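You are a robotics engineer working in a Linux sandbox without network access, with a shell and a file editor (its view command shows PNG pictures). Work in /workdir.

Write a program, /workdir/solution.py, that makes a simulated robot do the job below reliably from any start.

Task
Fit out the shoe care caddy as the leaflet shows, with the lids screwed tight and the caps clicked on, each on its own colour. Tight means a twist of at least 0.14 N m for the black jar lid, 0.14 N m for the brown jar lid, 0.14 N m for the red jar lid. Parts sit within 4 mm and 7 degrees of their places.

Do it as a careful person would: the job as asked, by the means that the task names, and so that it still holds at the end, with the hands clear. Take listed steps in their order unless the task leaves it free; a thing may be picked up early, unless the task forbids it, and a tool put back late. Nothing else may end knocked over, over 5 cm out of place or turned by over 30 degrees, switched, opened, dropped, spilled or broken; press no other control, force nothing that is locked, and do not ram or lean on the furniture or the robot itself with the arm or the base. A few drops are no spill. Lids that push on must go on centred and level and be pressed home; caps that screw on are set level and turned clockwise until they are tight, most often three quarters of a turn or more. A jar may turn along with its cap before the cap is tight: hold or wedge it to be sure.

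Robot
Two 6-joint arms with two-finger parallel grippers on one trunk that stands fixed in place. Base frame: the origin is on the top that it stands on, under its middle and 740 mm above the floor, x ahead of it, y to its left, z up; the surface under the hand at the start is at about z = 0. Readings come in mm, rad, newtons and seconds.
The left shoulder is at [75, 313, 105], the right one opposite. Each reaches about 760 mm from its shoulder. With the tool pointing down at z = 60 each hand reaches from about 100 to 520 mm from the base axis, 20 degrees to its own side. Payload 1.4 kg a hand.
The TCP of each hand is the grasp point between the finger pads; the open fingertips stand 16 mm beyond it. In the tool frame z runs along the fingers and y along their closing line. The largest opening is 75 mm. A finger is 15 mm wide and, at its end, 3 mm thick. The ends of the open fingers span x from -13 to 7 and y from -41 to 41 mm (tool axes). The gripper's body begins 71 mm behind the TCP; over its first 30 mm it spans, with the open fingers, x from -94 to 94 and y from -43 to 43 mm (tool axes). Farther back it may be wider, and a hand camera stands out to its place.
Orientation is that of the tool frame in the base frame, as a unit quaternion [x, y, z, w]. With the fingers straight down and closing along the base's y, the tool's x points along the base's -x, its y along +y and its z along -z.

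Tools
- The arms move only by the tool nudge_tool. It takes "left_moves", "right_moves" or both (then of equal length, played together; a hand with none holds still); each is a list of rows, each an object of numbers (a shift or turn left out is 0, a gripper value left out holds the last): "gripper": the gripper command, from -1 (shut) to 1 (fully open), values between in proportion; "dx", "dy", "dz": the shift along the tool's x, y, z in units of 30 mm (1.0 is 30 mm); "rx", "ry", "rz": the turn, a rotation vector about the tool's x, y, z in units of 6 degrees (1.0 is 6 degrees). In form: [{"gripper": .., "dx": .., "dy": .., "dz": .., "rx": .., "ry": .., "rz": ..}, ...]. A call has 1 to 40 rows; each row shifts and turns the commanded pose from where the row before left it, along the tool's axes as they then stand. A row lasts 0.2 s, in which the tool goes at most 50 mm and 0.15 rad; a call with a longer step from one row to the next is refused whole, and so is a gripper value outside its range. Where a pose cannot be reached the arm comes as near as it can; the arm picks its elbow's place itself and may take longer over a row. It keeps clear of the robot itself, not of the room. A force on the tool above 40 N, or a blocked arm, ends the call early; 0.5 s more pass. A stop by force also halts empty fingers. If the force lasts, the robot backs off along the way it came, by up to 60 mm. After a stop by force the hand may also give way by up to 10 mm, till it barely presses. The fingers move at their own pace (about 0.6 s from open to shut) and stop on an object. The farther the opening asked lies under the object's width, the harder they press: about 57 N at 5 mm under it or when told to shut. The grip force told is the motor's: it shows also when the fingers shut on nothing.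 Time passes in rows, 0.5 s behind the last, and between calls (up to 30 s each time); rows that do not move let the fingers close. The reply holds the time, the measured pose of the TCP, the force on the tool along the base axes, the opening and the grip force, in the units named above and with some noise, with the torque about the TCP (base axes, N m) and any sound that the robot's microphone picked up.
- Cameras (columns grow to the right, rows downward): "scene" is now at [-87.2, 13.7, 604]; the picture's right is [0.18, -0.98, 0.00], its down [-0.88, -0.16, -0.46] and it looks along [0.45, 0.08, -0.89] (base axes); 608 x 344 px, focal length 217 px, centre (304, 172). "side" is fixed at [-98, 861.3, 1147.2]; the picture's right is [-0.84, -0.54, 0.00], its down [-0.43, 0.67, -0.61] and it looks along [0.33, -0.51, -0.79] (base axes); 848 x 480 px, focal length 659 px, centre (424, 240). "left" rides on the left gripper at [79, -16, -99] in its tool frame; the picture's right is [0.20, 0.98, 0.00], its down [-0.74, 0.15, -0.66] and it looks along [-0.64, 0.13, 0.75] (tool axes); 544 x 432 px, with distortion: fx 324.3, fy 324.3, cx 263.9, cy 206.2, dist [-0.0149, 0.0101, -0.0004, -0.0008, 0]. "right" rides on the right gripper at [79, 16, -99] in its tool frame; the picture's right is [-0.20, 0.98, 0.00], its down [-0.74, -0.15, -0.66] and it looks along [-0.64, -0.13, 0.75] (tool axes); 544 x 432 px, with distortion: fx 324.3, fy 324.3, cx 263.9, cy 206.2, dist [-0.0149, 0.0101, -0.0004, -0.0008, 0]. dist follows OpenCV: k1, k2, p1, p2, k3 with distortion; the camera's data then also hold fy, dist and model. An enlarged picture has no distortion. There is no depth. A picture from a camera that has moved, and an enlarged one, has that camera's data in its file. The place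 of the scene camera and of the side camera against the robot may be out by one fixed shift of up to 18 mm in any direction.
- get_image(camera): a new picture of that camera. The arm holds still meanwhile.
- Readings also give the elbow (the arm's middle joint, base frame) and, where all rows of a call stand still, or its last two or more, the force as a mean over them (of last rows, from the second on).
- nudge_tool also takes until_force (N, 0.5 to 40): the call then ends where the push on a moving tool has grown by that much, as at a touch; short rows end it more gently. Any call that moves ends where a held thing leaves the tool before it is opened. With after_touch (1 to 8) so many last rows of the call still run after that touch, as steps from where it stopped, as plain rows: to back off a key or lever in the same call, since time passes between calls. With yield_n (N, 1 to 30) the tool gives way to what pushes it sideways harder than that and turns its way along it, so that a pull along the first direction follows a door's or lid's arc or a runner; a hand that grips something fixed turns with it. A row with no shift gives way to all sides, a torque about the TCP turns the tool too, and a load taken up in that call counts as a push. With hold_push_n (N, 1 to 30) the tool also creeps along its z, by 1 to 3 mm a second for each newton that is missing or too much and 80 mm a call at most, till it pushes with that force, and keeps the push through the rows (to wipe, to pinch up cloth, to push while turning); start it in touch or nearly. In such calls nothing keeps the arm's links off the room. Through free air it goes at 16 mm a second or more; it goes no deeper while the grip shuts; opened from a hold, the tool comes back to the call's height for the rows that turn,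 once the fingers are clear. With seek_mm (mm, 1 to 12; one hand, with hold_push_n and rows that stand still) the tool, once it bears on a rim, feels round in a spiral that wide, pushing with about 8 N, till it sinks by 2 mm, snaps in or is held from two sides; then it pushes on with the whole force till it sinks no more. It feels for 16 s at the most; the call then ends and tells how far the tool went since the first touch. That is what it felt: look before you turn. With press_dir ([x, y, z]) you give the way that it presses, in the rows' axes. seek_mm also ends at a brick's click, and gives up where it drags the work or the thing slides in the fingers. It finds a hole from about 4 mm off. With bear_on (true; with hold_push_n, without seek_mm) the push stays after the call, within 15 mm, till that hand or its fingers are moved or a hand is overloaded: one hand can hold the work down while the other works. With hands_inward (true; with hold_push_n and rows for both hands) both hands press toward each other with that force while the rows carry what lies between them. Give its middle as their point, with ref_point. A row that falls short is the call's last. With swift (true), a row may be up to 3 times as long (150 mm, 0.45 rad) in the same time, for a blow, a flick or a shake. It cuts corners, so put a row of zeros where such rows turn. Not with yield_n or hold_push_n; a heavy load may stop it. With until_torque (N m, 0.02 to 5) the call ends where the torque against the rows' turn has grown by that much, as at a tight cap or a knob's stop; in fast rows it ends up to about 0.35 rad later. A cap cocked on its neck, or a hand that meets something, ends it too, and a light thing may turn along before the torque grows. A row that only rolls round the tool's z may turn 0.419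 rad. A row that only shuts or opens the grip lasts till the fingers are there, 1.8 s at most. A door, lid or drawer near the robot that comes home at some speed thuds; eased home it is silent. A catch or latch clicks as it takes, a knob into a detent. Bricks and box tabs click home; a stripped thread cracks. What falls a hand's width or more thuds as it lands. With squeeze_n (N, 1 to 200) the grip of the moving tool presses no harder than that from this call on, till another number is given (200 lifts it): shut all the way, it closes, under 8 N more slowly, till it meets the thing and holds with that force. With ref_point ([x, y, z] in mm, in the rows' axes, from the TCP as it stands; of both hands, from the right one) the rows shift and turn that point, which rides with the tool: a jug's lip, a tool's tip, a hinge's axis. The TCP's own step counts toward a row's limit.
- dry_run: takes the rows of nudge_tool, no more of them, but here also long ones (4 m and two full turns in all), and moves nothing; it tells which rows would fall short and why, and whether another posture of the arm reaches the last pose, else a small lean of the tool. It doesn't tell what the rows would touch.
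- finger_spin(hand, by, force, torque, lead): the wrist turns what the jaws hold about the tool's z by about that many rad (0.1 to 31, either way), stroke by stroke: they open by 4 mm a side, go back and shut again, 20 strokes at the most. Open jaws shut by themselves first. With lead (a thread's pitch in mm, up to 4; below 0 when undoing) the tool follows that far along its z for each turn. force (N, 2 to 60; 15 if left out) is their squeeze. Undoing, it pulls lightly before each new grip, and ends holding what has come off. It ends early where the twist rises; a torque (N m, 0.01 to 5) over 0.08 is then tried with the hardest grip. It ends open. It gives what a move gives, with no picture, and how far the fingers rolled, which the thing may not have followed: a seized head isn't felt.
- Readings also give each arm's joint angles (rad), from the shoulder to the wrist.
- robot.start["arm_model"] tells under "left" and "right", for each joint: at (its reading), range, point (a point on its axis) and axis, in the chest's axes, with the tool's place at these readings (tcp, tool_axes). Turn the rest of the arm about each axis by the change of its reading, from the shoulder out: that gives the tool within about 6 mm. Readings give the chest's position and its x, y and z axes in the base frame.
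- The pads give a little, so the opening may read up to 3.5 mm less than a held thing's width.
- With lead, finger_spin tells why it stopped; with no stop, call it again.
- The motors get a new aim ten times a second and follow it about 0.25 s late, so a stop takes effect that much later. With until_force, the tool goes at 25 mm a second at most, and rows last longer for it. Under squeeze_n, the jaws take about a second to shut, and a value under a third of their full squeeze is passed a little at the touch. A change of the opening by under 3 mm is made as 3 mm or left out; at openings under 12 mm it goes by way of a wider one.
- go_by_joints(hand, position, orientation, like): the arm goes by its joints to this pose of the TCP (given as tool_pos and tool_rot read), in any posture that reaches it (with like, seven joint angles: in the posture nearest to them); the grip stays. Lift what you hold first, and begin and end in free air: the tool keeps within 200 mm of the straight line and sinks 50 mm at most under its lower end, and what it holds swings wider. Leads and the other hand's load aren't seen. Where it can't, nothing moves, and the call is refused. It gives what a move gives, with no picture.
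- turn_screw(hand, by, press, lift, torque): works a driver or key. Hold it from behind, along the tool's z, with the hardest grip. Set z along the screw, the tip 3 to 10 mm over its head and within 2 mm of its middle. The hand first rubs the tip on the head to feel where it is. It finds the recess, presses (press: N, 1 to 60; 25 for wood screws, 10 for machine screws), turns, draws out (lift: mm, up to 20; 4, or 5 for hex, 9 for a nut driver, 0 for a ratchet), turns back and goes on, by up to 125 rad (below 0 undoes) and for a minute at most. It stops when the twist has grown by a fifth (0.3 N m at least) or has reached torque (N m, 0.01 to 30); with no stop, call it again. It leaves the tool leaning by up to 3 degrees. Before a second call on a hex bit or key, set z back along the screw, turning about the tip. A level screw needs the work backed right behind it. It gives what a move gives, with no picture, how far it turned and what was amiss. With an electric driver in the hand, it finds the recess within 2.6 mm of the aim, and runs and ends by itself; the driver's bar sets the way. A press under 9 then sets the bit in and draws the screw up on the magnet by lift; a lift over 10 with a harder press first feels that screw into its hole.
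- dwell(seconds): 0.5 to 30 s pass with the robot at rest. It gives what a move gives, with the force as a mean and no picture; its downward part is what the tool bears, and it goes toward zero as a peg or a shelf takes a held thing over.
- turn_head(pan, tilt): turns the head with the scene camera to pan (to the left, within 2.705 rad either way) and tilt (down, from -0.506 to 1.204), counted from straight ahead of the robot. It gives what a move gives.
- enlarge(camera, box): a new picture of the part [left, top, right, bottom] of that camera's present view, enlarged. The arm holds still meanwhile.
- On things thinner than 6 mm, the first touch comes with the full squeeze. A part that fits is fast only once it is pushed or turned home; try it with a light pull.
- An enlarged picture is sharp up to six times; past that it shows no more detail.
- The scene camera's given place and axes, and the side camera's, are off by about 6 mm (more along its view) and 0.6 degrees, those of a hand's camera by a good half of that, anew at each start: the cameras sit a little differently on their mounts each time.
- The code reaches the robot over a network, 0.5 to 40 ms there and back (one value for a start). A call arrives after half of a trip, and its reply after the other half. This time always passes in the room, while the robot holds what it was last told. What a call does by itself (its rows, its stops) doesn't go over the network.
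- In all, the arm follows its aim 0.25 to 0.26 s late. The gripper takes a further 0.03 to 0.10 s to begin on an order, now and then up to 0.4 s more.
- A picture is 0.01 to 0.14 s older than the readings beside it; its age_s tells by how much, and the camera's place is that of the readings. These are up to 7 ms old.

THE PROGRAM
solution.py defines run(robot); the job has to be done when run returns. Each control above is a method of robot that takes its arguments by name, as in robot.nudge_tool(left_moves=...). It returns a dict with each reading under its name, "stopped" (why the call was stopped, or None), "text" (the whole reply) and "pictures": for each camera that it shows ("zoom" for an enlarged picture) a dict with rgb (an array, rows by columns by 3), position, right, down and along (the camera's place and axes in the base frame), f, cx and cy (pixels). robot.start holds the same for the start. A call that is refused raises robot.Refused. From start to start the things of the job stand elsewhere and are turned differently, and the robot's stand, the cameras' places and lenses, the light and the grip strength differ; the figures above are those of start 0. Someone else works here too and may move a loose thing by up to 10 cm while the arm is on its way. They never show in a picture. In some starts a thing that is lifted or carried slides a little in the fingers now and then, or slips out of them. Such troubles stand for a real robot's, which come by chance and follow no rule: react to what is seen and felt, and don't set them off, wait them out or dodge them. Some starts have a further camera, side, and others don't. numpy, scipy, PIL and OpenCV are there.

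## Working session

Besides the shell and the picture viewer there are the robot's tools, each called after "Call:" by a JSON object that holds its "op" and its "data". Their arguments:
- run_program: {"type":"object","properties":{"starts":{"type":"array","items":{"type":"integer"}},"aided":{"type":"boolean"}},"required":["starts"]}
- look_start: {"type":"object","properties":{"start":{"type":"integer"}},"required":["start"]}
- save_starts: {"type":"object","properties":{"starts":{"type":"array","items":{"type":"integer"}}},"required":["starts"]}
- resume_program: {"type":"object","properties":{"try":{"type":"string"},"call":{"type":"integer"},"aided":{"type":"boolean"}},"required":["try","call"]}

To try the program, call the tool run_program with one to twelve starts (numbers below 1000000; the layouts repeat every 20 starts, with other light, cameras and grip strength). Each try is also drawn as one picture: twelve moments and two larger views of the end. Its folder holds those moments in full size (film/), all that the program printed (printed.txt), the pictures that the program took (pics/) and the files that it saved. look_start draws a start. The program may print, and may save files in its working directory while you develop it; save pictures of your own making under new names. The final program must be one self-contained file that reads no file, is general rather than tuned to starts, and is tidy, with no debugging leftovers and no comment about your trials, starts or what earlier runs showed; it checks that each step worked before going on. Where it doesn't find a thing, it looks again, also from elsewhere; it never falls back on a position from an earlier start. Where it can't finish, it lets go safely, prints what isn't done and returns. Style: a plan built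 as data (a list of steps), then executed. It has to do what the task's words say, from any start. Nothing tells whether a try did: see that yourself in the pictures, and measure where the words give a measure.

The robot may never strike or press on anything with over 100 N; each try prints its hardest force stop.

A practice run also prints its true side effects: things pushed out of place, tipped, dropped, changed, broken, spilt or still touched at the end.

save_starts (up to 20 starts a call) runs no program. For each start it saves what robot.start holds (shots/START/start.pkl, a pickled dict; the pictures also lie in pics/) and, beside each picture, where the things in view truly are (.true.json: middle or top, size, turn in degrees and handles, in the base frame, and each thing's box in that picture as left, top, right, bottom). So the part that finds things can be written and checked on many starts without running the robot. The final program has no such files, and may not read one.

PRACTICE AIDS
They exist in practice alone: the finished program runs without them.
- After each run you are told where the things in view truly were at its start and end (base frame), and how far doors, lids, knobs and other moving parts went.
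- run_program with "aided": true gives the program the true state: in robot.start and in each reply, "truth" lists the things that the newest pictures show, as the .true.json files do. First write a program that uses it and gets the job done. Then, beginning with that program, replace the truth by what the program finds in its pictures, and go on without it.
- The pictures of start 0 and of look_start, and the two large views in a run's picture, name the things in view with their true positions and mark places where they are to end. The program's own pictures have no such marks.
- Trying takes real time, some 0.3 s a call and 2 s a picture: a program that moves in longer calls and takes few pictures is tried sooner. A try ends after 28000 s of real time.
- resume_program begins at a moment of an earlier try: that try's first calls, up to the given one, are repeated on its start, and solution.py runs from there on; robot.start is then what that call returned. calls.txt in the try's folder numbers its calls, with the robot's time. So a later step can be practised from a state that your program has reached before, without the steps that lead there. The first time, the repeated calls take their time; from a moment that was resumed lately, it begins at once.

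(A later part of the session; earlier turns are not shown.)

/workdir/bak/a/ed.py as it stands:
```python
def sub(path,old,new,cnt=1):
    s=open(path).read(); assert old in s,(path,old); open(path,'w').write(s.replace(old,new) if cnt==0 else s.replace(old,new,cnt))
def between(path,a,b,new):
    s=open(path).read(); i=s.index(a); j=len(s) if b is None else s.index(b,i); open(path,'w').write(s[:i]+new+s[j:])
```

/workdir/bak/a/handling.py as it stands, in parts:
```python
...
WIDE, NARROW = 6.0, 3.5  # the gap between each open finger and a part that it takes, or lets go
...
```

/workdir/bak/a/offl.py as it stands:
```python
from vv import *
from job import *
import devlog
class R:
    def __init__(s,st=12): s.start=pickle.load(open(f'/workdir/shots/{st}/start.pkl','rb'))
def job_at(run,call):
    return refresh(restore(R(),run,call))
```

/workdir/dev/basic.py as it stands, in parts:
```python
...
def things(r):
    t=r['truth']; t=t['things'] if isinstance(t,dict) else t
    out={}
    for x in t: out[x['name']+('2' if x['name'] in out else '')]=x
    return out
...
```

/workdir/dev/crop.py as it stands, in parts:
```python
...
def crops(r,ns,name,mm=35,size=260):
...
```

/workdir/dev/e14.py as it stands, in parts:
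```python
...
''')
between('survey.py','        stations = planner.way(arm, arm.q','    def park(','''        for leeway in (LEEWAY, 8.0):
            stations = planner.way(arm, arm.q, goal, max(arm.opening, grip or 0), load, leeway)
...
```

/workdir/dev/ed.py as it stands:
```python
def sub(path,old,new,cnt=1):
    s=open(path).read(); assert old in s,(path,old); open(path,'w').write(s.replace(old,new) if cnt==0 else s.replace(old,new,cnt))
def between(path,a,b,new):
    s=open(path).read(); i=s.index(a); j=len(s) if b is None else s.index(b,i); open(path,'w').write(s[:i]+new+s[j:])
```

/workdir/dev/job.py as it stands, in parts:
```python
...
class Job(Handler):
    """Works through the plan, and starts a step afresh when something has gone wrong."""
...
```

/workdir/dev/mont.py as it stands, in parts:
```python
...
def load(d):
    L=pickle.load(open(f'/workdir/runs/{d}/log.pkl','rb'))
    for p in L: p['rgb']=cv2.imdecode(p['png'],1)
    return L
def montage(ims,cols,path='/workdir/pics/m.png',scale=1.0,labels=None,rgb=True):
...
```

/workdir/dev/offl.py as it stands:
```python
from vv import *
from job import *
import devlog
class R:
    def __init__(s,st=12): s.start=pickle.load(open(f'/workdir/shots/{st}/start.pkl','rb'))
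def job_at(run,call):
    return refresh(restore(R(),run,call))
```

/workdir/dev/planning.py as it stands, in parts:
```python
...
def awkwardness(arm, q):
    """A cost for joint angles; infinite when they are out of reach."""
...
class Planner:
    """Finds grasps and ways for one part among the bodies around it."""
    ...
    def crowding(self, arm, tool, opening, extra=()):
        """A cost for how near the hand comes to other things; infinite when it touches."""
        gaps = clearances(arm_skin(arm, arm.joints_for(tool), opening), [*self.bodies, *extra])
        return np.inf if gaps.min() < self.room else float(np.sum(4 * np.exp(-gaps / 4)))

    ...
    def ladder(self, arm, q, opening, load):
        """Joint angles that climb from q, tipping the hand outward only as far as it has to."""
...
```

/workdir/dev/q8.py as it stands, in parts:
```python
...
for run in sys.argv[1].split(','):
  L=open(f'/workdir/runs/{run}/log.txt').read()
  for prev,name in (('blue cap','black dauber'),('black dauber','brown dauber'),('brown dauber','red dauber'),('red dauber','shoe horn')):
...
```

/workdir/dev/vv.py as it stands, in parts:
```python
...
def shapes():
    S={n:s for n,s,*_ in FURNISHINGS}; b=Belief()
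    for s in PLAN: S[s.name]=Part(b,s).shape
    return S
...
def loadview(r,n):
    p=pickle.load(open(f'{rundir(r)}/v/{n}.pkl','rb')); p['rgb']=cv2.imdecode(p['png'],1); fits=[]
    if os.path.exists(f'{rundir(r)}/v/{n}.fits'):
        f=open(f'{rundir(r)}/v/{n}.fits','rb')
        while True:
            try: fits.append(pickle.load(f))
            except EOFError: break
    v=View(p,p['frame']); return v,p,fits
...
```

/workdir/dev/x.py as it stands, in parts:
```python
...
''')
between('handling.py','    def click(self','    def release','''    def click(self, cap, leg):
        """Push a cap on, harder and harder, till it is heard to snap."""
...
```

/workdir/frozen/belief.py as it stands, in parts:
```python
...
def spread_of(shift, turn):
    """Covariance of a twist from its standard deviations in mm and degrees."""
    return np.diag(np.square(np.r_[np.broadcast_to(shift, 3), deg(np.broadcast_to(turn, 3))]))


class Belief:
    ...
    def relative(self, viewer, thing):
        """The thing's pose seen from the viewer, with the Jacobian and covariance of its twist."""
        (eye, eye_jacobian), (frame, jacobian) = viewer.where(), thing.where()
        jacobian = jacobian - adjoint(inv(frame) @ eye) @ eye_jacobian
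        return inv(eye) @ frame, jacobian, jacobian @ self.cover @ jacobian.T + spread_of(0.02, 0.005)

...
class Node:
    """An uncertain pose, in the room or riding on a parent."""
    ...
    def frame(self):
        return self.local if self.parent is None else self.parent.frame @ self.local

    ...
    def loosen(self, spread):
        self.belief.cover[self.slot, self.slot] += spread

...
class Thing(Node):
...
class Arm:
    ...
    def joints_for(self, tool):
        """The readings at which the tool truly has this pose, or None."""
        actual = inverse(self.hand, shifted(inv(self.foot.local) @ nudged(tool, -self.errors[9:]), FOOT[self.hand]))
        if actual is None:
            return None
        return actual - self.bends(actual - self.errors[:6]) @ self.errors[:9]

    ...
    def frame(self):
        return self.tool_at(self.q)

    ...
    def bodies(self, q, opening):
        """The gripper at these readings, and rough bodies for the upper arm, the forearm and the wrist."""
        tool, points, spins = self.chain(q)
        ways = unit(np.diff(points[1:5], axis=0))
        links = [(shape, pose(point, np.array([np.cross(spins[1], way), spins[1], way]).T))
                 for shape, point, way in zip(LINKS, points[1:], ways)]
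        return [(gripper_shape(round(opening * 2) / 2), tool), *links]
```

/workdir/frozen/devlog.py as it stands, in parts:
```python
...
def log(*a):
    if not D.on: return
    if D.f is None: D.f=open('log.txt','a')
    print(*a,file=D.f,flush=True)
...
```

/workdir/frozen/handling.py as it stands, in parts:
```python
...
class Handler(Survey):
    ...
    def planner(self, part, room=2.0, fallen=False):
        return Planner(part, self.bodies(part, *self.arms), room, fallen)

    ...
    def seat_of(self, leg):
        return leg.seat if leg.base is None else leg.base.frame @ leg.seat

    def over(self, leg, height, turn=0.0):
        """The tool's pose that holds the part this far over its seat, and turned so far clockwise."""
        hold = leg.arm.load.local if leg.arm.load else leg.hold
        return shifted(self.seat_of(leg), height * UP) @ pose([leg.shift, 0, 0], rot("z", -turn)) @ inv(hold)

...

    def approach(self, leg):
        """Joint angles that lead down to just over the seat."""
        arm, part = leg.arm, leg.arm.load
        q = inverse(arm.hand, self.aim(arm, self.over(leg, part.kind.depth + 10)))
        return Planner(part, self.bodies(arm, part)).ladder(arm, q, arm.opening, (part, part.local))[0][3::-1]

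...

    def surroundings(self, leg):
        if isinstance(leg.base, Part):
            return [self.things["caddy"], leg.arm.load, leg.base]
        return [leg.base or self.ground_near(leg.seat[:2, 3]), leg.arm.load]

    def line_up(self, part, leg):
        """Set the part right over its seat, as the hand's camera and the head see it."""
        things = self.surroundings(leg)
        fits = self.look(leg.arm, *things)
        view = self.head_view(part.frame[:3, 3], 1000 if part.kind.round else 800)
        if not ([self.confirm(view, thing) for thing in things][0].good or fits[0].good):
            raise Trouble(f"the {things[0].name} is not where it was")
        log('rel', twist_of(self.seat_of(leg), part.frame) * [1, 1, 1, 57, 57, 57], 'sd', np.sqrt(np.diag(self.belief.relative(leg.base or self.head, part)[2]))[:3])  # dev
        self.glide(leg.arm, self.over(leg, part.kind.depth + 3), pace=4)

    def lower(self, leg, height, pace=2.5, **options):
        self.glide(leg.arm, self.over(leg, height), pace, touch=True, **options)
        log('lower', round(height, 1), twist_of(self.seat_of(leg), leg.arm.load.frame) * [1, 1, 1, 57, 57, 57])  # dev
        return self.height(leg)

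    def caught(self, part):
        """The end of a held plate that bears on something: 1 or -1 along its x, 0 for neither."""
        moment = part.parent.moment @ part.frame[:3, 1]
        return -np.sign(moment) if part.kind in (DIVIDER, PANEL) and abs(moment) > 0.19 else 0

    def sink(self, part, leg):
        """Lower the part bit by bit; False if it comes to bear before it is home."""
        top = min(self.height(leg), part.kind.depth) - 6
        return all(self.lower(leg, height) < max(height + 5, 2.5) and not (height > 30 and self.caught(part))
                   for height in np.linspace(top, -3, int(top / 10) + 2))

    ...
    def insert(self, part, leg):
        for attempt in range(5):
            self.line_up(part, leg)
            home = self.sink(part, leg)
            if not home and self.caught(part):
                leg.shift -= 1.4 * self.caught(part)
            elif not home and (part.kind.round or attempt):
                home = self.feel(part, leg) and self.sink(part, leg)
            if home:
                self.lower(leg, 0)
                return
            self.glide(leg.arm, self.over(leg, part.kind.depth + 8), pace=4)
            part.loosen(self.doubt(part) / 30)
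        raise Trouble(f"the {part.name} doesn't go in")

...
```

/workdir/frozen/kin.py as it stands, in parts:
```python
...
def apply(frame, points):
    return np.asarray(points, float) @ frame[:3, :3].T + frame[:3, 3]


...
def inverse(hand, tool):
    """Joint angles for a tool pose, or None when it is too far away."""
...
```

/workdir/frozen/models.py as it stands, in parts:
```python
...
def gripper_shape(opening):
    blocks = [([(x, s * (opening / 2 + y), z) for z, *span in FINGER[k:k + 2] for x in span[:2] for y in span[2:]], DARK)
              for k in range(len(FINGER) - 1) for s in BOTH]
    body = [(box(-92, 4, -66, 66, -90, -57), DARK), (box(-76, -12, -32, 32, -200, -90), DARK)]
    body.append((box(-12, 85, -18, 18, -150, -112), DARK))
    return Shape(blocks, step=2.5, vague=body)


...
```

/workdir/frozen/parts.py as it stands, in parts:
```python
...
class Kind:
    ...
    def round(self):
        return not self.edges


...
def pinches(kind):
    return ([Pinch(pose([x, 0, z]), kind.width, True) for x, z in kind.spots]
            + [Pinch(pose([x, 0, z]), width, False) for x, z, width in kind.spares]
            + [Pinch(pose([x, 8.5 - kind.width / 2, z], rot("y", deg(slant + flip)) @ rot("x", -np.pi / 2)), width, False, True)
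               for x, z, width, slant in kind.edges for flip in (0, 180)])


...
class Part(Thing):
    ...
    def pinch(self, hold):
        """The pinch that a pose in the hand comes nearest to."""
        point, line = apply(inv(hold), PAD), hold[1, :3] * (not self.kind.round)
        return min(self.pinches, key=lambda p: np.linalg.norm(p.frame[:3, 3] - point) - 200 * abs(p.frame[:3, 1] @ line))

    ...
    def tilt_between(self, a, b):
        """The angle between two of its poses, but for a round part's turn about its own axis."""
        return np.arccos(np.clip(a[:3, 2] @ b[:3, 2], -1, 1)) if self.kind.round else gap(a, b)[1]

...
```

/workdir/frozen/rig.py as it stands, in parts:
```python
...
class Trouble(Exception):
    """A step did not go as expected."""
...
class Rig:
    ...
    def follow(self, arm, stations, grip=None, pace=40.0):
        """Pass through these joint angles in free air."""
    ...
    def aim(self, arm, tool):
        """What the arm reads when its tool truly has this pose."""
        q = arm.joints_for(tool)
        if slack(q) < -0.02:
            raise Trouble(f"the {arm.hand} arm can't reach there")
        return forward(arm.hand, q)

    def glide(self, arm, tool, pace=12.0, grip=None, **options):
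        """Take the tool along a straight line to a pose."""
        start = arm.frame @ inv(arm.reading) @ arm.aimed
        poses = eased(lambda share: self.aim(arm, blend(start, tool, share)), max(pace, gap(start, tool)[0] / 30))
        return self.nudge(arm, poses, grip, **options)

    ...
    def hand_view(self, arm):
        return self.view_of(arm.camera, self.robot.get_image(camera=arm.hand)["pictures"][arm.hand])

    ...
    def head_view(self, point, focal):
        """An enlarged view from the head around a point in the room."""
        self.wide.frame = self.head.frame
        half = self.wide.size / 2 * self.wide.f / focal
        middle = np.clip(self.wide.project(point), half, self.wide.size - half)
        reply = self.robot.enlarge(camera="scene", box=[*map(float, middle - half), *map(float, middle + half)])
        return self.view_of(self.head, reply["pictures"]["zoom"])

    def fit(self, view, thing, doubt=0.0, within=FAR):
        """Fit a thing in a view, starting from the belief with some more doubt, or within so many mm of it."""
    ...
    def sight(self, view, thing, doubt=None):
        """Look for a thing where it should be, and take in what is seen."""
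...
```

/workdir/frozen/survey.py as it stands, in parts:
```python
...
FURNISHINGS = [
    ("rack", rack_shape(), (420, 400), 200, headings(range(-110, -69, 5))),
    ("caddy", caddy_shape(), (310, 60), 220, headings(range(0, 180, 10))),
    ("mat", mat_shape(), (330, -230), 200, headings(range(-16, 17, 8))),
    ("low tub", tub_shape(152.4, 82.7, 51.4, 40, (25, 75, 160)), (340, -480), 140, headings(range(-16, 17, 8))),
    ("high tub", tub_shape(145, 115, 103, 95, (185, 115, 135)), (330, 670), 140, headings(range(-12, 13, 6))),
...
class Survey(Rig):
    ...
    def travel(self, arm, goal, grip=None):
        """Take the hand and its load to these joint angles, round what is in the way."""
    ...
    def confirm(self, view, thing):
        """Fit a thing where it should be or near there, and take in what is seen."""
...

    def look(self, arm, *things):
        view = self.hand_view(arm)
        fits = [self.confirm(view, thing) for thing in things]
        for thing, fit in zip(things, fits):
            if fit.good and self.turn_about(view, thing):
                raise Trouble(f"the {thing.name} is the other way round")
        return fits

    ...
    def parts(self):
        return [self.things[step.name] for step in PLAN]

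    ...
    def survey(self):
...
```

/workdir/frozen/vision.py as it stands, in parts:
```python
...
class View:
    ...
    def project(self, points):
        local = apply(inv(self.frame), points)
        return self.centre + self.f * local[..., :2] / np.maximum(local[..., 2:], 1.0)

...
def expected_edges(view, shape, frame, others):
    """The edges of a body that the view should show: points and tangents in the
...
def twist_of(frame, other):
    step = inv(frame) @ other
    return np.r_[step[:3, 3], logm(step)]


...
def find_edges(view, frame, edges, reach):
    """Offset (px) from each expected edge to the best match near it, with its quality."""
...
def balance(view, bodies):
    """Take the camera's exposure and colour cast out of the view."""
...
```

```bash
cd /workdir/dev; cat vv.py | head -60; cat crop.py; sed -n 176,300p vision.py
```

```text
"""vv.py run views cols scale [crop] : overlay logged views (last good fit per thing, else belief)"""
from dbg import *
from survey import *
import glob
D.on=False
def shapes():
    S={n:s for n,s,*_ in FURNISHINGS}; b=Belief()
    for s in PLAN: S[s.name]=Part(b,s).shape
    return S
def rundir(r): return sorted(glob.glob(f'/workdir/runs/{r}*'),key=len)[0]
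def loadview(r,n):
    p=pickle.load(open(f'{rundir(r)}/v/{n}.pkl','rb')); p['rgb']=cv2.imdecode(p['png'],1); fits=[]
    if os.path.exists(f'{rundir(r)}/v/{n}.fits'):
        f=open(f'{rundir(r)}/v/{n}.fits','rb')
        while True:
            try: fits.append(pickle.load(f))
            except EOFError: break
    v=View(p,p['frame']); return v,p,fits
def show(r,n,scale,crop=None,raw=False):
    v,p,fits=loadview(r,n); S=shapes()
    B={k:(S[k],f) for k,f in p['things'].items()}
    for h,(f,o,_) in p['arms'].items(): B[h]=(gripper_shape(round(o)),f); S[h]=B[h][0]
    best={}
    for name,rel,sh,cnt,prior in fits:
        if cnt and sh>=best.get(name,0)-0.02: best[name]=sh; B[name]=(S[name],v.frame@rel)
    names=list(B); balance(v,list(B.values()))
    return overlay(v,list(B.values()),draw=[] if raw else [names.index(k) for k in best],scale=scale,crop=crop)
if __name__=='__main__':
    a=sys.argv; ns=eval(a[2]); crop=eval(a[5]) if len(a)>5 else None
    montage([show(a[1],abs(n),float(a[4]),crop,n<0) for n in ns],int(a[3]),labels=ns)
"""crop.py run "[views]" name [mm] [cols]: raw crops around a thing, with the overlay below"""
from vv import *
def crops(r,ns,name,mm=35,size=260):
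    out=[];out2=[]
    for n in ns:
        v,p,fits=loadview(r,n); S=shapes()
        fr=p['things'].get(name); best=0
        for nm,rel,sh,cnt,prior in fits:
            if nm==name and cnt and sh>=best-0.02: best=sh; fr=v.frame@rel
        c=apply(fr,S[name].middle); px=v.project(c); half=mm*v.f/np.linalg.norm(c-v.frame[:3,3]); k=size/2/half
        M=np.array([[k,0,size/2-k*px[0]],[0,k,size/2-k*px[1]]])
        im=cv2.warpAffine(v.rgb,M,(size,size),flags=cv2.INTER_CUBIC); out.append(im)
        B={k_:(S[k_],f) for k_,f in p['things'].items() if k_!=name}
        for h,(f,o,_) in p['arms'].items(): B[h]=(gripper_shape(round(o)),f)
        balance(v,list(B.values())); im=im.copy()
        e=expected_edges(v,S[name],fr,list(B.values()))
        if len(e[0]):
            found,q,_=find_edges(v,fr,e,2)
            for pp,ff,qq in zip(v.project(apply(fr,e[0])),found,q):
                cv2.circle(im,tuple(np.round((M@[*pp,1])*16).astype(int)),20,(0,255,0) if qq>0 and abs(ff)<1.2 else (0,160,255) if qq>0 else (255,0,255),-1,cv2.LINE_AA,4)
        out2.append(im)
    return out,out2
if __name__=='__main__':
    a=sys.argv; ns=eval(a[2]); o,o2=crops(a[1],ns,a[3],float(a[4]) if len(a)>4 else 35)
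    montage(o+o2,len(ns),labels=ns+ns)
    found = offsets[best] + 0.25 * np.clip((a - c) / np.minimum(a - 2 * b + c, -1e-6), -1, 1)
    return found, np.where(quality[row, best] > 0.25, quality[row, best], 0.0), jacobian


@dataclass
class Fit:
    """A body's pose as fitted in one view."""
    frame: np.ndarray
    information: np.ndarray
    share: float = 0.0  # of the expected edges that were found
    count: int = 0  # of the expected edges
    hits: int = 0  # of those found
    merit: float = 0.0  # the share, less a toll for lying far from the prior
    trust: float = 0.0
    good: bool = False


def align(sights, frame, prior, spread, reaches):
    """Fit a body's pose to its edges.  Each sight is a view with a function that gives the edges
    there for a pose; spread is the covariance of the body's twist from the prior."""
    stiffness = np.linalg.inv(spread)
    information, share, edges, moved = np.zeros((6, 6)), 0.0, None, FAR
    for reach in reaches:
        if moved > 1.5:
            edges, moved = [(view, edges_at(frame)) for view, edges_at in sights], 0.0
        either = np.concatenate([seen[3] for _, seen in edges])
        if len(either) < 8:
            return Fit(frame, np.zeros((6, 6)))
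        found, quality, jacobian = map(np.concatenate, zip(*(
            find_edges(view, frame, seen, reach) for view, seen in edges if len(seen[0]))))
        offset, step = twist_of(frame, prior), np.zeros(6)
        for scale in (0.6 * reach, 0.4 * reach, 0.25 * reach, 0.25 * reach):
            weight = quality / (1 + ((found - jacobian @ step) / scale) ** 2) ** 2
            weight /= (0.4 + 0.15 * reach) ** 2
            information = jacobian.T @ (weight[:, None] * jacobian)
            step = np.linalg.solve(information + stiffness, jacobian.T @ (weight * found) + stiffness @ offset)
        frame = nudged(frame, step)
        moved += np.abs(jacobian @ step).mean()
        hit = (quality > 0) & (np.abs(found - jacobian @ step) < 1.2)
        share = float(hit.sum() / np.where(hit | (either < 2), 1, 0.4).sum())
    offset = twist_of(frame, prior)
    return Fit(frame, information, share, len(hit), hit.sum(), share - 0.007 * max(offset @ stiffness @ offset - 8, 0))


def slide(view, frame, edges, spread, count):
    """The best few poses from a coarse scan that shifts and bends the body's image."""
    points, tangents, expected, either = (e[::max(1, len(edges[0]) // 200)] for e in edges)
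    pixels = view.project(apply(frame, points))
    flow = np.stack([view.project(apply(nudged(frame, 1e-3 * e), points)) - pixels for e in np.eye(6)], -1) * 1e3
    motion = flow.mean(0)
    cover = motion @ spread @ motion.T + np.eye(2)
    gain = spread @ motion.T @ np.linalg.inv(cover)
    root = np.linalg.cholesky(spread - gain @ motion @ spread + 1e-12 * np.eye(6))
    _, sizes, ways = np.linalg.svd((flow - motion).reshape(-1, 6) @ root / np.sqrt(len(points)), full_matrices=False)
    turns = min(3, int(sizes[0] / 2.5))
    radius = min(3.0 * np.sqrt(np.linalg.eigvalsh(cover)[-1]), 100.0)
    pitch = max(1.5, radius / 18)
    line = np.arange(-int(radius / pitch) - 1, int(radius / pitch) + 2) * pitch
    shifts = np.stack(np.meshgrid(line, line), -1)
    cost = 0.004 * np.einsum("abi,ij,abj->ab", shifts, np.linalg.inv(cover), shifts)
    image = tone(cv2.GaussianBlur(view.soft, (0, 0), 0.45 * pitch))
    found = []
    for sigmas in np.linspace(-2.2, 2.2, 2 * turns + 1) * (turns > 0):
        bent = nudged(frame, sigmas * root @ ways[0])
        pixels, normal, _ = edge_geometry(view, bent, points, tangents)
        spots = (pixels + shifts[:, :, None]).astype(np.float32)
        half = (0.8 * pitch * normal).astype(np.float32)
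        change = view.sample(spots + half, image) - view.sample(spots - half, image)
        match = agreement(change, expected, either) * np.sqrt(np.einsum("abki,abki->abk", change, change))
        score = np.tanh(match / faintest(expected)).mean(-1) - cost - 0.004 * sigmas ** 2
        found += [(score[a, b], bent, shifts[a, b])
                  for a, b in np.argwhere(score >= cv2.dilate(score, np.ones((3, 3))))]
    found.sort(key=lambda entry: -entry[0])
    return [nudged(bent, gain @ shift) for _, bent, shift in found[:count]]


def shake(view, frame, edges, spread, reach):
    """The pose nearby that puts most expected edges on real ones, by random search."""
    points, tangents, expected, either = (e[::max(1, len(edges[0]) // 400)] for e in edges)
    pixels, normal, jacobian = edge_geometry(view, frame, points, tangents)
    offsets, _, match = edge_strength(view, pixels, normal, expected, either, reach)
    match = match.astype(np.float32)
    stiffness = np.linalg.inv(spread)
    cover = np.linalg.inv(stiffness + jacobian.T @ jacobian / len(points) / (0.25 * reach) ** 2)
    mean, random = np.zeros(6), np.random.default_rng(0)
    for blur in (3.0, 2.5, 2.0, 1.5, 1.0, 1.0):
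        table = np.pad(cv2.GaussianBlur(match, (15, 1), blur), ((0, 0), (1, 1)))
        twists = mean + random.standard_normal((400, 6)) @ np.linalg.cholesky(cover).T
        column = np.clip(np.rint((twists @ jacobian.T - offsets[0]) * 2) + 1, 0, len(offsets) + 1)
        score = table[np.arange(len(points)), column.astype(int)].mean(1)
        score -= 0.002 * np.einsum("ki,ij,kj->k", twists, stiffness, twists)
        best = twists[np.argsort(-score)[:30]]
        mean, cover = best.mean(0), 0.75 * np.cov(best.T) + 0.2 * cover
    return nudged(frame, mean)


def search(view, edges_at, frame, spread):
    """Like align, for a body that may be far from where it is expected."""
    edges, best = edges_at(frame), Fit(frame, np.zeros((6, 6)))
    for start in slide(view, frame, edges, spread, 3) if len(edges[0]) >= 8 else []:
        fit = align([(view, edges_at)], shake(view, start, edges, spread, 12), frame, spread, (5, 4, 3, 2, 2))
        best = max(best, fit, key=lambda entry: entry.merit)
        if best.merit > 0.8:
            break
    return best


def likeness(colours, colour):
    """Near 1 where a colour could be the given one in more or less light, or more vivid."""
    expected = np.log(np.asarray(colour, np.float32) + 25.0)
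    ratio, tint = np.log(colours + 25.0) - expected, expected - expected.mean(-1, keepdims=True)
    shade = ratio.mean(-1, keepdims=True)
    vivid = np.clip((ratio * tint).sum(-1, keepdims=True) / ((tint * tint).sum(-1, keepdims=True) + 1e-6), 0, 0.3)
    return np.exp(-0.5 * (shade[..., 0] / 0.42) ** 2 - 0.5 * ((ratio - shade - vivid * tint) ** 2).sum(-1) / 0.17 ** 2)


def balance(view, bodies):
    """Take the camera's exposure and colour cast out of the view."""
    pixels = np.random.default_rng(0).uniform(0, 1, (500, 2)) * view.size
    expected = trace(bodies, view.frame[:3, 3], view.rays(pixels))[1]
    seen, gain = view.sample(pixels), np.ones(3)
    for _ in range(2):
        good = likeness(seen * gain, expected) > 0.15
        if good.sum() > 40:
            gain = np.clip(np.median((expected[good] + 5) / (seen[good] + 5), axis=0), 0.65, 1.7)
```

```bash
cd /workdir/dev; cat > u6.py <<'E'
from crop import *
ims=[];lab=[]
for r,ns,name in (('043_start53',[192,194,195],'black dauber'),('043_start51',[196],'red dauber'),('039_start17',[202],'black dauber')):
    o,o2=crops(r,ns,name,75,300); ims.append((o,o2)); lab+=ns
montage(sum((a for a,b in ims),[])+sum((b for a,b in ims),[]),5,labels=lab+lab)
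E
OMP_NUM_THREADS=1 python u6.py
```

```text
(no output)
```

View /workdir/pics/m.png

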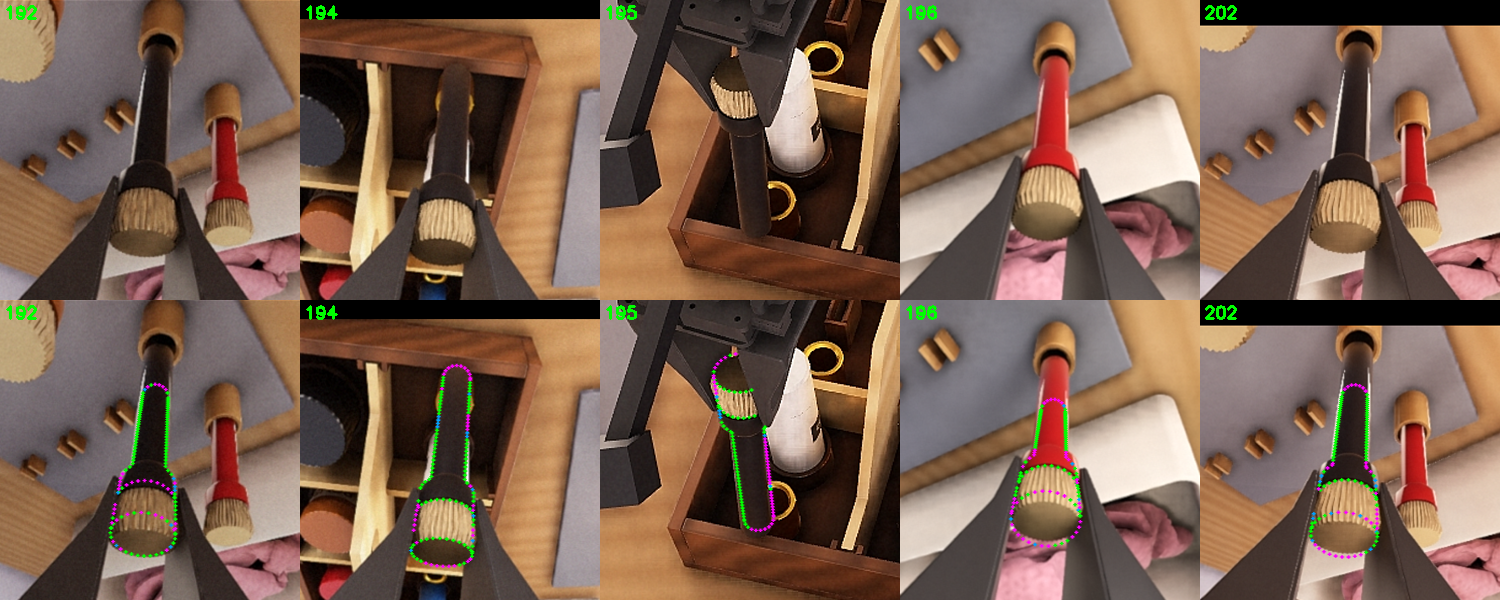

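```bash
cd /workdir/dev; grep -n "def dauber_shape" -A8 models.py; grep -n "def cap_shape" -A6 models.py;  sed -n 1,95p solid.py | grep -v "^$" | sed -n 18,85p; cat > u6.py <<'E'
from crop import *
def one(r,n,name,k=0,mm=28,size=370,at=(0,0,92)):
    v,p,fits=loadview(r,n); S=shapes()
    fr=v.frame@[f for f in fits if f[0]==name][k][1]
    c=apply(fr,np.array(at,float)); px=v.project(c); half=mm*v.f/np.linalg.norm(c-v.frame[:3,3]); k=size/2/half
    M=np.array([[k,0,size/2-k*px[0]],[0,k,size/2-k*px[1]]])
    im=cv2.warpAffine(v.rgb,M,(size,size),flags=cv2.INTER_CUBIC)
    B={k_:(S[k_],f) for k_,f in p['things'].items() if k_!=name}
    for h,(f,o,_) in p['arms'].items(): B[h]=(gripper_shape(round(o)),f)
    balance(v,list(B.values()))
    e=expected_edges(v,S[name],fr,list(B.values()))
    found,q,_=find_edges(v,fr,e,2)
    for pp,ff,qq in zip(v.project(apply(fr,e[0])),found,q):
        cv2.circle(im,tuple(np.round((M@[*pp,1])*16).astype(int)),24,(0,255,0) if qq>0 and abs(ff)<1.2 else (0,160,255) if qq>0 else (255,0,255),-1,cv2.LINE_AA,4)
    return im
if __name__=='__main__':
  L=[('043_start53',192,'black dauber'),('043_start51',196,'red dauber'),('039_start17',202,'black dauber'),('043_start53',190,'black dauber')]
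  montage([one(*l) for l in L]+[one(*l,mm=70,at=(0,0,56)) for l in L],4)
E
OMP_NUM_THREADS=1 python u6.py
```

```text
99:def dauber_shape(paint):
100-    return turned((0, 7.65, 0, 82.2, paint), (0, 12, 82.2, 94.2, paint), (0, 12.3, 94.2, 112, BRISTLE), glossy=True)
101-
102-
103-def jar_shape(paint):
104-    return turned((0, 22, 0, 0.8, ANY), (0, 25, 0.8, 8, paint), (0, 25, 8, 28, ANY), (0, 25, 28, 33.2, (paint[1], paint[1])),
105-                  (19.3, 22.2, 33.2, 46, PAINT["white"]), (0, 19.3, 33.2, 46, paint))
106-
107-
120:def cap_shape(paint):
121-    return turned((12, 14.9, 0, 21, paint), (0, 14.9, 21, 23.3, paint), (0, 13.6, 23.3, 24.6, paint), glossy=True)
122-
123-
124-# A finger's sections from the tip back: z, x from, x to, inner face, outer face.
125-FINGER = np.array([(15.6, -5.5, 6.0, 0.0, 3.2), (-6.4, -27.7, 5.4, 1.2, 7.0), (-28.4, -46.8, 4.9, 2.5, 16.1),
126-                   (-48.4, -70.0, 4.3, 3.6, 25.0), (-62.4, -90.0, 3.9, 4.3, 25.0)])
        self.palette = np.unique([c for c in self.colours.reshape(-1, 3) if np.isfinite(c).all()], axis=0)
        faces, points, tangents, self.corners = [], [np.zeros((0, 3))], [np.zeros((0, 3))], []
        for corners, _ in blocks:
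            corners = np.array(corners, float)
            hull = ConvexHull(corners)
            faces.append(np.unique(hull.equations.round(4) + 0.0, axis=0))
            self.corners.append(corners)
            on = (np.abs(corners @ faces[-1][:, :3].T + faces[-1][:, 3]) < 0.05) & (len(faces) <= sharp)
            for i, j in zip(*np.nonzero(np.triu(on.astype(int) @ on.T >= 2, 1))):
                count = int(np.linalg.norm(corners[j] - corners[i]) / step + 0.6)
                share = (np.arange(count)[:, None] + 0.5) / max(count, 1)
                points.append(corners[i] + share * (corners[j] - corners[i]))
                tangents.append(np.tile(unit(corners[j] - corners[i]), (count, 1)))
        self.planes = np.tile([0, 0, 1.0, -FAR], (len(faces), max(map(len, faces), default=0), 1))
        for k, face in enumerate(faces):
            self.planes[k, :len(face)] = face
        for x, y, inner, outer, z0, z1 in self.tubes:
            self.corners.append(np.array([(x + outer * np.cos(a), y + outer * np.sin(a), z)
                                          for a in np.arange(12) * np.pi / 6 for z in (z0, z1)]))
            for radius in {inner, outer} - {0.0}:
                a = np.linspace(0, 2 * np.pi, max(20, int(2 * np.pi * radius / step)), endpoint=False)
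                for z in (z0, z1):
                    points.append(np.c_[x + radius * np.cos(a), y + radius * np.sin(a), z + 0 * a])
                    tangents.append(np.c_[-np.sin(a), np.cos(a), 0 * a])
        self.points, self.tangents, self.step = np.vstack(points), np.vstack(tangents), step
        every = np.vstack(self.corners)
        self.low, self.high = every.min(0), every.max(0)
        self.middle = (self.low + self.high) / 2
        self.radius = np.linalg.norm(self.high - self.low) / 2
    @staticmethod
    def _pair(colour):
        colour = np.array(colour, float)
        return colour if colour.ndim == 2 else np.array([colour, 0.8 * colour])
    def edges(self, eye):
        """Points and tangents of the creases, and of the outline seen from eye."""
        points, tangents = [self.points], [self.tangents]
        for x, y, _, outer, z0, z1 in self.tubes:
            away = np.hypot(eye[0] - x, eye[1] - y)
            count = int((z1 - z0) / self.step + 0.5)
            if away > outer and count:
                z = z0 + (np.arange(count) + 0.5) / count * (z1 - z0)
                for sign in (-1, 1):
                    a = np.arctan2(eye[1] - y, eye[0] - x) + sign * np.arccos(outer / away)
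                    points.append(np.c_[x + outer * np.cos(a) + 0 * z, y + outer * np.sin(a) + 0 * z, z])
                    tangents.append(np.tile(UP, (count, 1)))
        return np.vstack(points), np.vstack(tangents)
    def cast(self, eye, rays):
        """For each ray: the distance to the first hit, the normal there and the piece hit."""
        depths, normals = [], []
        with np.errstate(divide="ignore", invalid="ignore"):
            if len(self.planes):
                rate = np.einsum("ki,mpi->kmp", rays, self.planes[..., :3])
                t = -(self.planes[..., :3] @ eye + self.planes[..., 3]) / (rate + 1e-12)
                entries = np.where(rate < -1e-12, t, -FAR)
                first = entries.max(2)
                hit = (first < np.where(rate >= -1e-12, t, FAR).min(2)) & (first > 0)
                depths.append(np.where(hit, first, FAR))
                normals.append(self.planes[np.arange(len(self.planes)), entries.argmax(2), :3])
            if len(self.tubes):
                x, y, inner, outer, z0, z1 = self.tubes.T
                ox, oy = eye[0] - x, eye[1] - y
                dx, dy, dz = rays.T[:, :, None]
                a, b = dx * dx + dy * dy, dx * ox + dy * oy
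                best = np.full(b.shape, FAR)
                normal = np.zeros(b.shape + (3,))
                for radius, sign in ((outer, -1), (inner, 1)):
                    t = (-b + sign * np.sqrt(b * b - a * (ox * ox + oy * oy - radius ** 2))) / a
                    z = eye[2] + t * dz
```

View /workdir/pics/m.png

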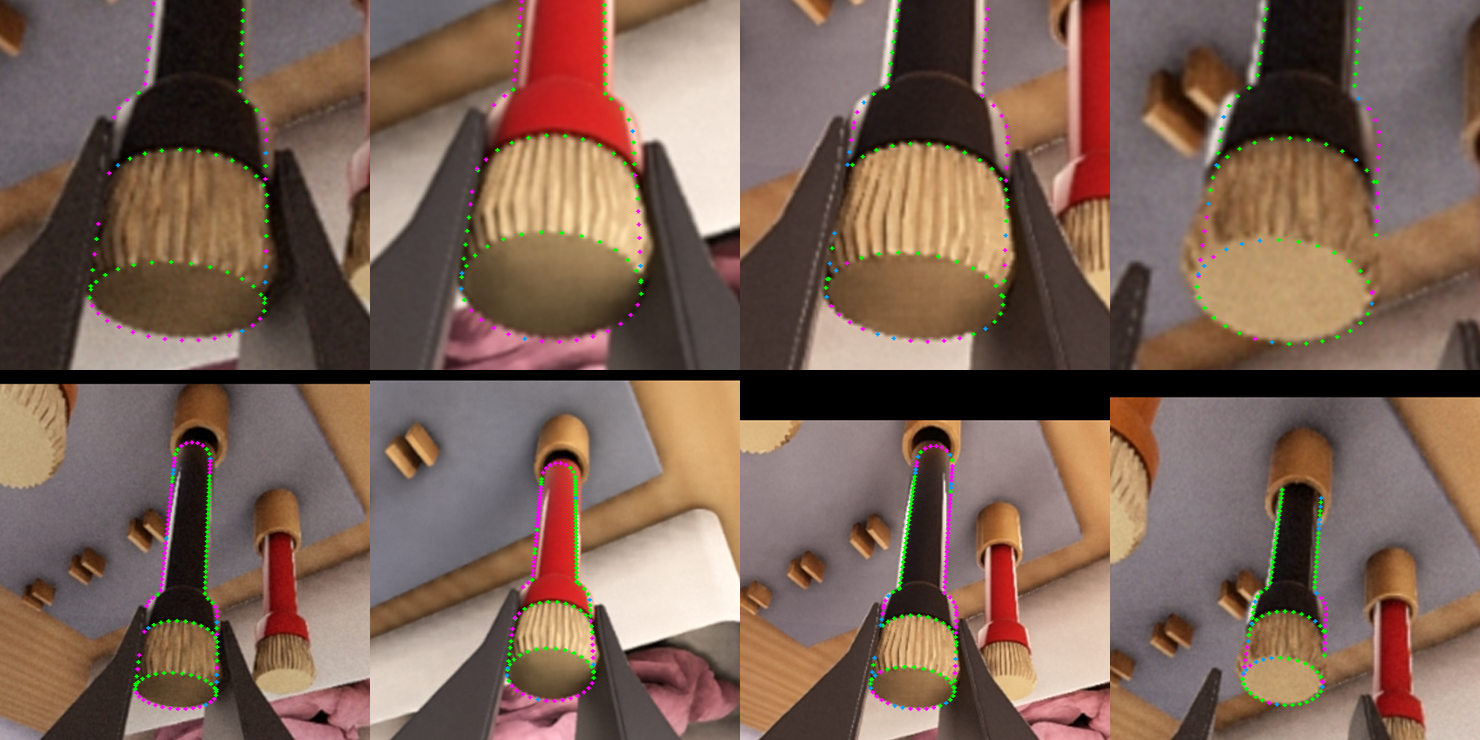

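```bash
cd /workdir/dev; python - <<'E'
from ed import *
sub('survey.py','''    def look(self, arm, *things):''','''    def swung(self, part, views):
        """Whether views from two sides agree that a held part has swung in the fingers; if so, take that in."""
        def shares(local):
            part.local = local
            return np.array([self.fit(view, part, doubt / 16).share for view in views])

        doubt, before, hand = self.doubt(part), part.local, inv(part.parent.frame)
        guesses = [hand @ self.fit(view, part, doubt).frame for view in views]
        trials = [(shares(guess), guess) for guess in guesses if part.tilt_between(guess, before) > deg(4)]
        if not trials:
            return False
        best, guess = max(trials, key=lambda trial: trial[0].sum())
        gains = best - shares(before)
        log('   swing', part.name, round(np.degrees(part.tilt_between(guess, before))), best, gains)  # dev
        if gains.min() < 0.04 or gains.sum() < 0.18 or best.sum() < 1.1:
            return False
        part.put(guess, doubt / 4 + spread_of(0.01, 0.001), part.parent)
        for view in views:
            self.sight(view, part)
        return True

    def look(self, arm, *things):''')
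E
cat > u7.py <<'E'
from offl import *
import re,survey,sys
out=[]
survey.log=lambda *a: out.append(a)
def test(run,n):
    (v1,p1,f1),(v2,p2,f2)=loadview(run,n),loadview(run,n+1)
    j=Job.__new__(Job); j.belief=Belief(); j.things={}; j.arms=[]
    S=shapes()
    for nm,s,*_ in FURNISHINGS: j.things[nm]=Thing(j.belief,nm,s)
    for st in PLAN: j.things[st.name]=Part(j.belief,st)
    for nm,fr in p2['things'].items(): j.things[nm].put(fr,spread_of(0.3,0.1)); j.things[nm].known=True
    h=min(SIDE,key=lambda h:np.linalg.norm(p2['arms'][h][0][:3,3]-p1['frame'][:3,3]))
    fr,op,rd=p2['arms'][h]; a=Arm(j.belief,h); a.q=inverse(h,rd); a.opening=op; j.arms=[a]
    a.foot.local=fr@inv(a.frame)@a.foot.local
    j.belief.cover[a.slot,a.slot]=block_diag(np.zeros((9,9)),spread_of(0.5,0.1)); j.belief.cover[a.foot.slot,a.foot.slot]=0
    a.camera.put(inv(p1['arms'][h][0])@p1['frame'],spread_of(0.15,0.05),a)
    part=min(j.parts(),key=lambda t:(not t.known)*1e3+np.linalg.norm(apply(t.frame,t.pinches[0].frame[:3,3])-fr[:3,3]) if t.name in [f[0] for f in f1] else 1e4)
    part.put(inv(fr)@part.frame,np.eye(6),a); part.put(part.local,j.doubt(part)/40,a)
    v1.camera=a.camera; v2.camera=Node(j.belief,p2['frame'],spread_of(0.2,0.03))
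    for v in (v1,v2): v.frame=v.camera.frame; balance(v,j.bodies())
    out.clear(); r=j.swung(part,[v1,v2])
    if out: print(run,n,r,*out[0][1:])
for run in sys.argv[1:]:
    last=None
    for l in open(f'/workdir/runs/{run}/log.txt'):
        if l.startswith('view'): last=int(l.split()[1])
        if l.startswith('rel '): test(run,last-1)
E
(OMP_NUM_THREADS=1 python u7.py 043_start53 043_start40 043_start42 043_start43 043_start45 039_start16 039_start17 > /tmp/a.txt 2>&1 & OMP_NUM_THREADS=1 python u7.py 043_start47 043_start48 043_start51 038_start15 039_start7 038_start9 038_start19 > /tmp/b.txt 2>&1; wait); cat /tmp/a.txt /tmp/b.txt
```

```text
043_start53 116 False brown lid 6 [0.4  0.85] [-0.06 -0.07]
043_start53 194 True black dauber 12 [0.65 0.56] [0.21 0.05]
043_start53 196 True black dauber 19 [0.71 0.8 ] [0.23 0.44]
043_start40 88 True black lid 5 [0.56 0.63] [0.06 0.14]
043_start40 117 False brown lid 6 [0.36 0.78] [0.01 0.09]
043_start42 130 False red lid 6 [0.81 0.92] [ 0.06 -0.  ]
043_start42 196 False black dauber 8 [0.67 0.31] [0.02 0.11]
043_start43 122 False brown lid 5 [0.67 0.86] [ 0.07 -0.07]
039_start16 53 False black jar 11 [0.19 0.46] [-0.55  0.09]
039_start16 194 True blue cap 13 [0.68 0.76] [0.35 0.3 ]
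039_start17 119 False brown lid 6 [0.71 0.94] [-0.01  0.09]
043_start47 58 False handle panel 12 [0.84 0.3 ] [ 0.08 -0.6 ]
043_start48 70 False red jar 4 [0.75 0.84] [-0.05  0.04]
043_start48 163 False blue cap 4 [0.78 0.8 ] [-0.01 -0.1 ]
043_start51 101 False brown lid 12 [0.56 0.71] [ 0.05 -0.04]
043_start51 174 False blue cap 8 [0.64 0.  ] [0.03 0.  ]
038_start15 78 False black lid 5 [0.51 0.73] [-0.06  0.04]
038_start15 80 False black lid 5 [0.41 0.57] [-0.15 -0.02]
038_start15 175 False blue cap 5 [0.61 0.  ] [0.01 0.  ]
038_start15 183 False black dauber 5 [0.81 0.38] [ 0.05 -0.03]
038_start15 185 False black dauber 5 [0.75 0.33] [ 0.07 -0.02]
038_start15 187 False black dauber 5 [0.73 0.39] [ 0.04 -0.11]
038_start15 189 False black dauber 4 [0.81 0.46] [ 0.03 -0.01]
038_start15 196 False black dauber 6 [0.87 0.46] [0.04 0.03]
038_start15 198 False black dauber 6 [0.87 0.42] [0.08 0.01]
038_start15 200 True black dauber 6 [0.83 0.46] [0.08 0.23]
038_start15 202 False black dauber 6 [0.84 0.45] [0.03 0.01]
039_start7 193 False blue cap 7 [0.58 0.91] [0.06 0.09]
039_start7 225 False shoe horn 5 [0.49 0.97] [-0.28  0.21]
039_start7 227 False shoe horn 4 [0.82 0.94] [0.06 0.04]
038_start9 47 False handle panel 4 [0.78 0.9 ] [-0.13 -0.01]
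038_start19 123 False black lid 8 [0.75 0.76] [ 0.03 -0.1 ]
038_start19 143 False brown lid 5 [0.7  0.82] [0.06 0.01]
038_start19 233 False blue cap 7 [0.66 0.  ] [0.05 0.  ]
038_start19 265 False shoe horn 7 [0.89 0.  ] [0.1 0. ]
```

```bash
cd /workdir/dev; python - <<'E'
from ed import *
sub('survey.py','''    def look(self, arm, *things):
        view = self.hand_view(arm)
        fits''','''    def look(self, arm, *things):
        return self.examine(self.hand_view(arm), things)

    def examine(self, view, things):
        fits''')
between('handling.py','    def approach(self, leg):','    def surroundings','''    def astray(self, leg):
        """Whether the part has been pushed well off the line into its seat."""
        offset = leg.arm.load.frame - self.over(leg, 0) @ leg.arm.load.local
        return np.linalg.norm(offset[:2, 3]) > 7

    def approach(self, leg):
        """Joint angles that lead down to just over the seat."""
        arm, part = leg.arm, leg.arm.load
        q = inverse(arm.hand, self.aim(arm, self.over(leg, part.kind.depth + 10)))
        return Planner(part, self.bodies(arm, part)).ladder(arm, q, arm.opening, (part, part.local))[0][3::-1]

    def check_hold(self, part, leg, views):
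        """See how the part sits in the fingers, and that the hand still has room to set it down so."""
        self.swung(part, views)
        if part.local[:3, 2] @ leg.hold[:3, 2] < np.cos(deg(6)):
            tool, opening = self.over(leg, 0), part.pinch(part.local).width + 2 * NARROW
            if (awkwardness(leg.arm, leg.arm.joints_for(tool)) == np.inf
                    or self.planner(part, -1.0).crowding(leg.arm, tool, opening) == np.inf):
                raise Trouble(f"the {part.name} has swung in the fingers")

    def bring(self, part, leg):
        """Carry the part to its seat, and have a look from well above."""
        self.at_work = leg.arm, leg.target.tool
        self.travel(leg.arm, self.approach(leg)[0])
        part.loosen(self.doubt(part) / 30)
        view, things = self.hand_view(leg.arm), self.surroundings(leg)
        ground, held, *_ = self.examine(view, things)
        if leg.base and ground.count > 100 and not ground.good:
            raise Trouble(f"the {things[0].name} is not where it was")
        if held.share < 0.6:
            self.check_hold(part, leg, [view, self.head_view(part.frame[:3, 3], 900)])
        self.follow(leg.arm, self.approach(leg)[-3:], pace=15)

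''')
between('handling.py','    def line_up(self','    def lower(','''    def line_up(self, part, leg):
        """Set the part right over its seat, as the hand's camera and the head see it."""
        things = self.surroundings(leg)
        for _ in range(3):
            views = [self.hand_view(leg.arm), self.head_view(part.frame[:3, 3], 1000 if part.kind.round else 800)]
            fits = [self.examine(views[0], things), [self.confirm(views[1], thing) for thing in things]]
            if not any(ground.good for ground, *_ in fits):
                raise Trouble(f"the {things[0].name} is not where it was")
            self.check_hold(part, leg, views if min(seen[1].share for seen in fits) < 0.7 else [])
            log('rel', twist_of(self.seat_of(leg), part.frame) * [1, 1, 1, 57, 57, 57], 'sd', np.sqrt(np.diag(self.belief.relative(leg.base or self.head, part)[2]))[:3])  # dev
            far = self.astray(leg)
            self.glide(leg.arm, self.over(leg, part.kind.depth + (8 if far else 3)), pace=4)
            if not far:
                break

''')
sub('handling.py','''        return all(self.lower(leg, height) < max(height + 5, 2.5) and not (height > 30 and self.caught(part))
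                   for height in np.linspace(top, -3, int(top / 10) + 2))''','''        return not any(self.lower(leg, height) > max(height + 5, 2.5) or self.astray(leg) or height > 30 and self.caught(part)
                       for height in np.linspace(top, -3, int(top / 10) + 2))''')
sub('handling.py','''            elif not home and (part.kind.round or attempt):''','''            elif not home and not self.astray(leg) and (part.kind.round or attempt):''')
E
X="^view|^ spot|^ hunt|^ fit" ./lf 043_start45 1 900 230 | grep -B12 -A8 "TROUBLE" | cut -c1-330; grep -h "out of reach" ../runs/043*/log.txt | sed 's/.*out of reach//' | cut -c30-200
```

```text
#314 l n=2 tool=[165.01 186.18 55.5] F=[-6.7 1.7 23.2] M=[-0.64 -1.59 -0.34] w=50.7 
#315 l n=3 tool=[163. 187.27 54.75] F=[-4.3 -0.5 27.3] M=[-0.67 -1.56 -0.35] w=50.7 
#316 l n=9 tool=[162.43 191.31 53.22] F=[2.4 -0.5 25.7] M=[-0.05 -0.23 0.01] w=50.5 
#317 l n=5 tool=[169.04 189.35 58.06] F=[-0.4 -0.3 -0.4] M=[0.04 -0.01 0.01] w=50.5 
#318 l n=1 g=59.0 tool=[169.94 189.67 58.2] F=[-0.6 0.4 0.4] M=[0. 0.05 0.01] w=58.7 
#319 l n=7 tool=[168.75 181.47 59.44] F=[-3.4 -1.1 3.1] M=[0.05 -0.48 -0.35] w=58.9 
stroke 450 twist 0.01 F (0.0, 0.0, 0.0) [-0.23 -0.7 34.57] [170.0, 189.0, 31.0] y-60 t1 [170.0, 188.0, 51.0] y-20 t1
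#321 l n=1 {'squeeze_n': 200} g=0.0 tool=[168.33 183.74 59.81] F=[-5.8 0.1 2.6] M=[-0.13 -0.65 -0.29] w=50.7 
#322 l n=2 tool=[167.65 184.63 57.15] F=[-8.1 -0.9 23.1] M=[-0.31 -0.95 -0.37] w=50.7 
#323 l n=3 tool=[164.17 186.55 55.32] F=[-5.2 1.6 21.1] M=[-0.74 -1.74 -0.37] w=50.5 
#324 l n=2 tool=[162.96 186.9 55.12] F=[-5.3 1.5 26.6] M=[-0.9 -1.9 -0.36] w=50.5 
#325 l n=2 tool=[162.67 187.37 55.04] F=[-8.2 -0.7 29.9] M=[-1.05 -2.52 -0.43] w=50.5 left hand out of reach, approached as far as the arm can: row 2 (row 2: the arm would meet the robot's body; short by 7.0 mm and 0.035 rad)
TROUBLE black lid the left arm fell short of its aim
=== checkpoint 325 trouble
#326 l n=8 tool=[167.76 183.51 58.14] F=[-4.1 2.4 7.7] M=[-0.4 -0.81 -0.02] w=50.5 
#327 l n=4 tool=[165.85 184.45 59.52] F=[-1.8 -0.8 5.1] M=[-0.33 -0.85 -0.18] w=50.5 
#328 l n=1 g=57.5 tool=[162.15 188.12 59.67] F=[-1.1 0.2 8.1] M=[-0.31 -0.6 -0.04] w=57.5 
#329 l n=34 tool=[45.13 703.71 267.56] F=[0.2 -1.7 -1.2] M=[-0.02 -0.02 0.01] w=57.5 
turning left cost 9.8 sweep 40 [-0.26 0. -0.97]
#340 l n=36 g=59.0 tool=[173.17 176.33 128.17] F=[-1.7 0.2 -1.3] M=[0. 0.04 -0.01] w=57.5 
#341 l n=2 g=59.0 tool=[171.98 177.37 100.15] F=[0.1 0. 0.6] M=[-0.02 0.02 0.] w=57.5 
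m can: row 2 (row 2: the arm would meet the robot's body; short by 7.0 mm and 0.035 rad)
m can: row 17 (row 17: the arm would meet the robot's body; short by 3.0 mm and 0.052 rad)
```

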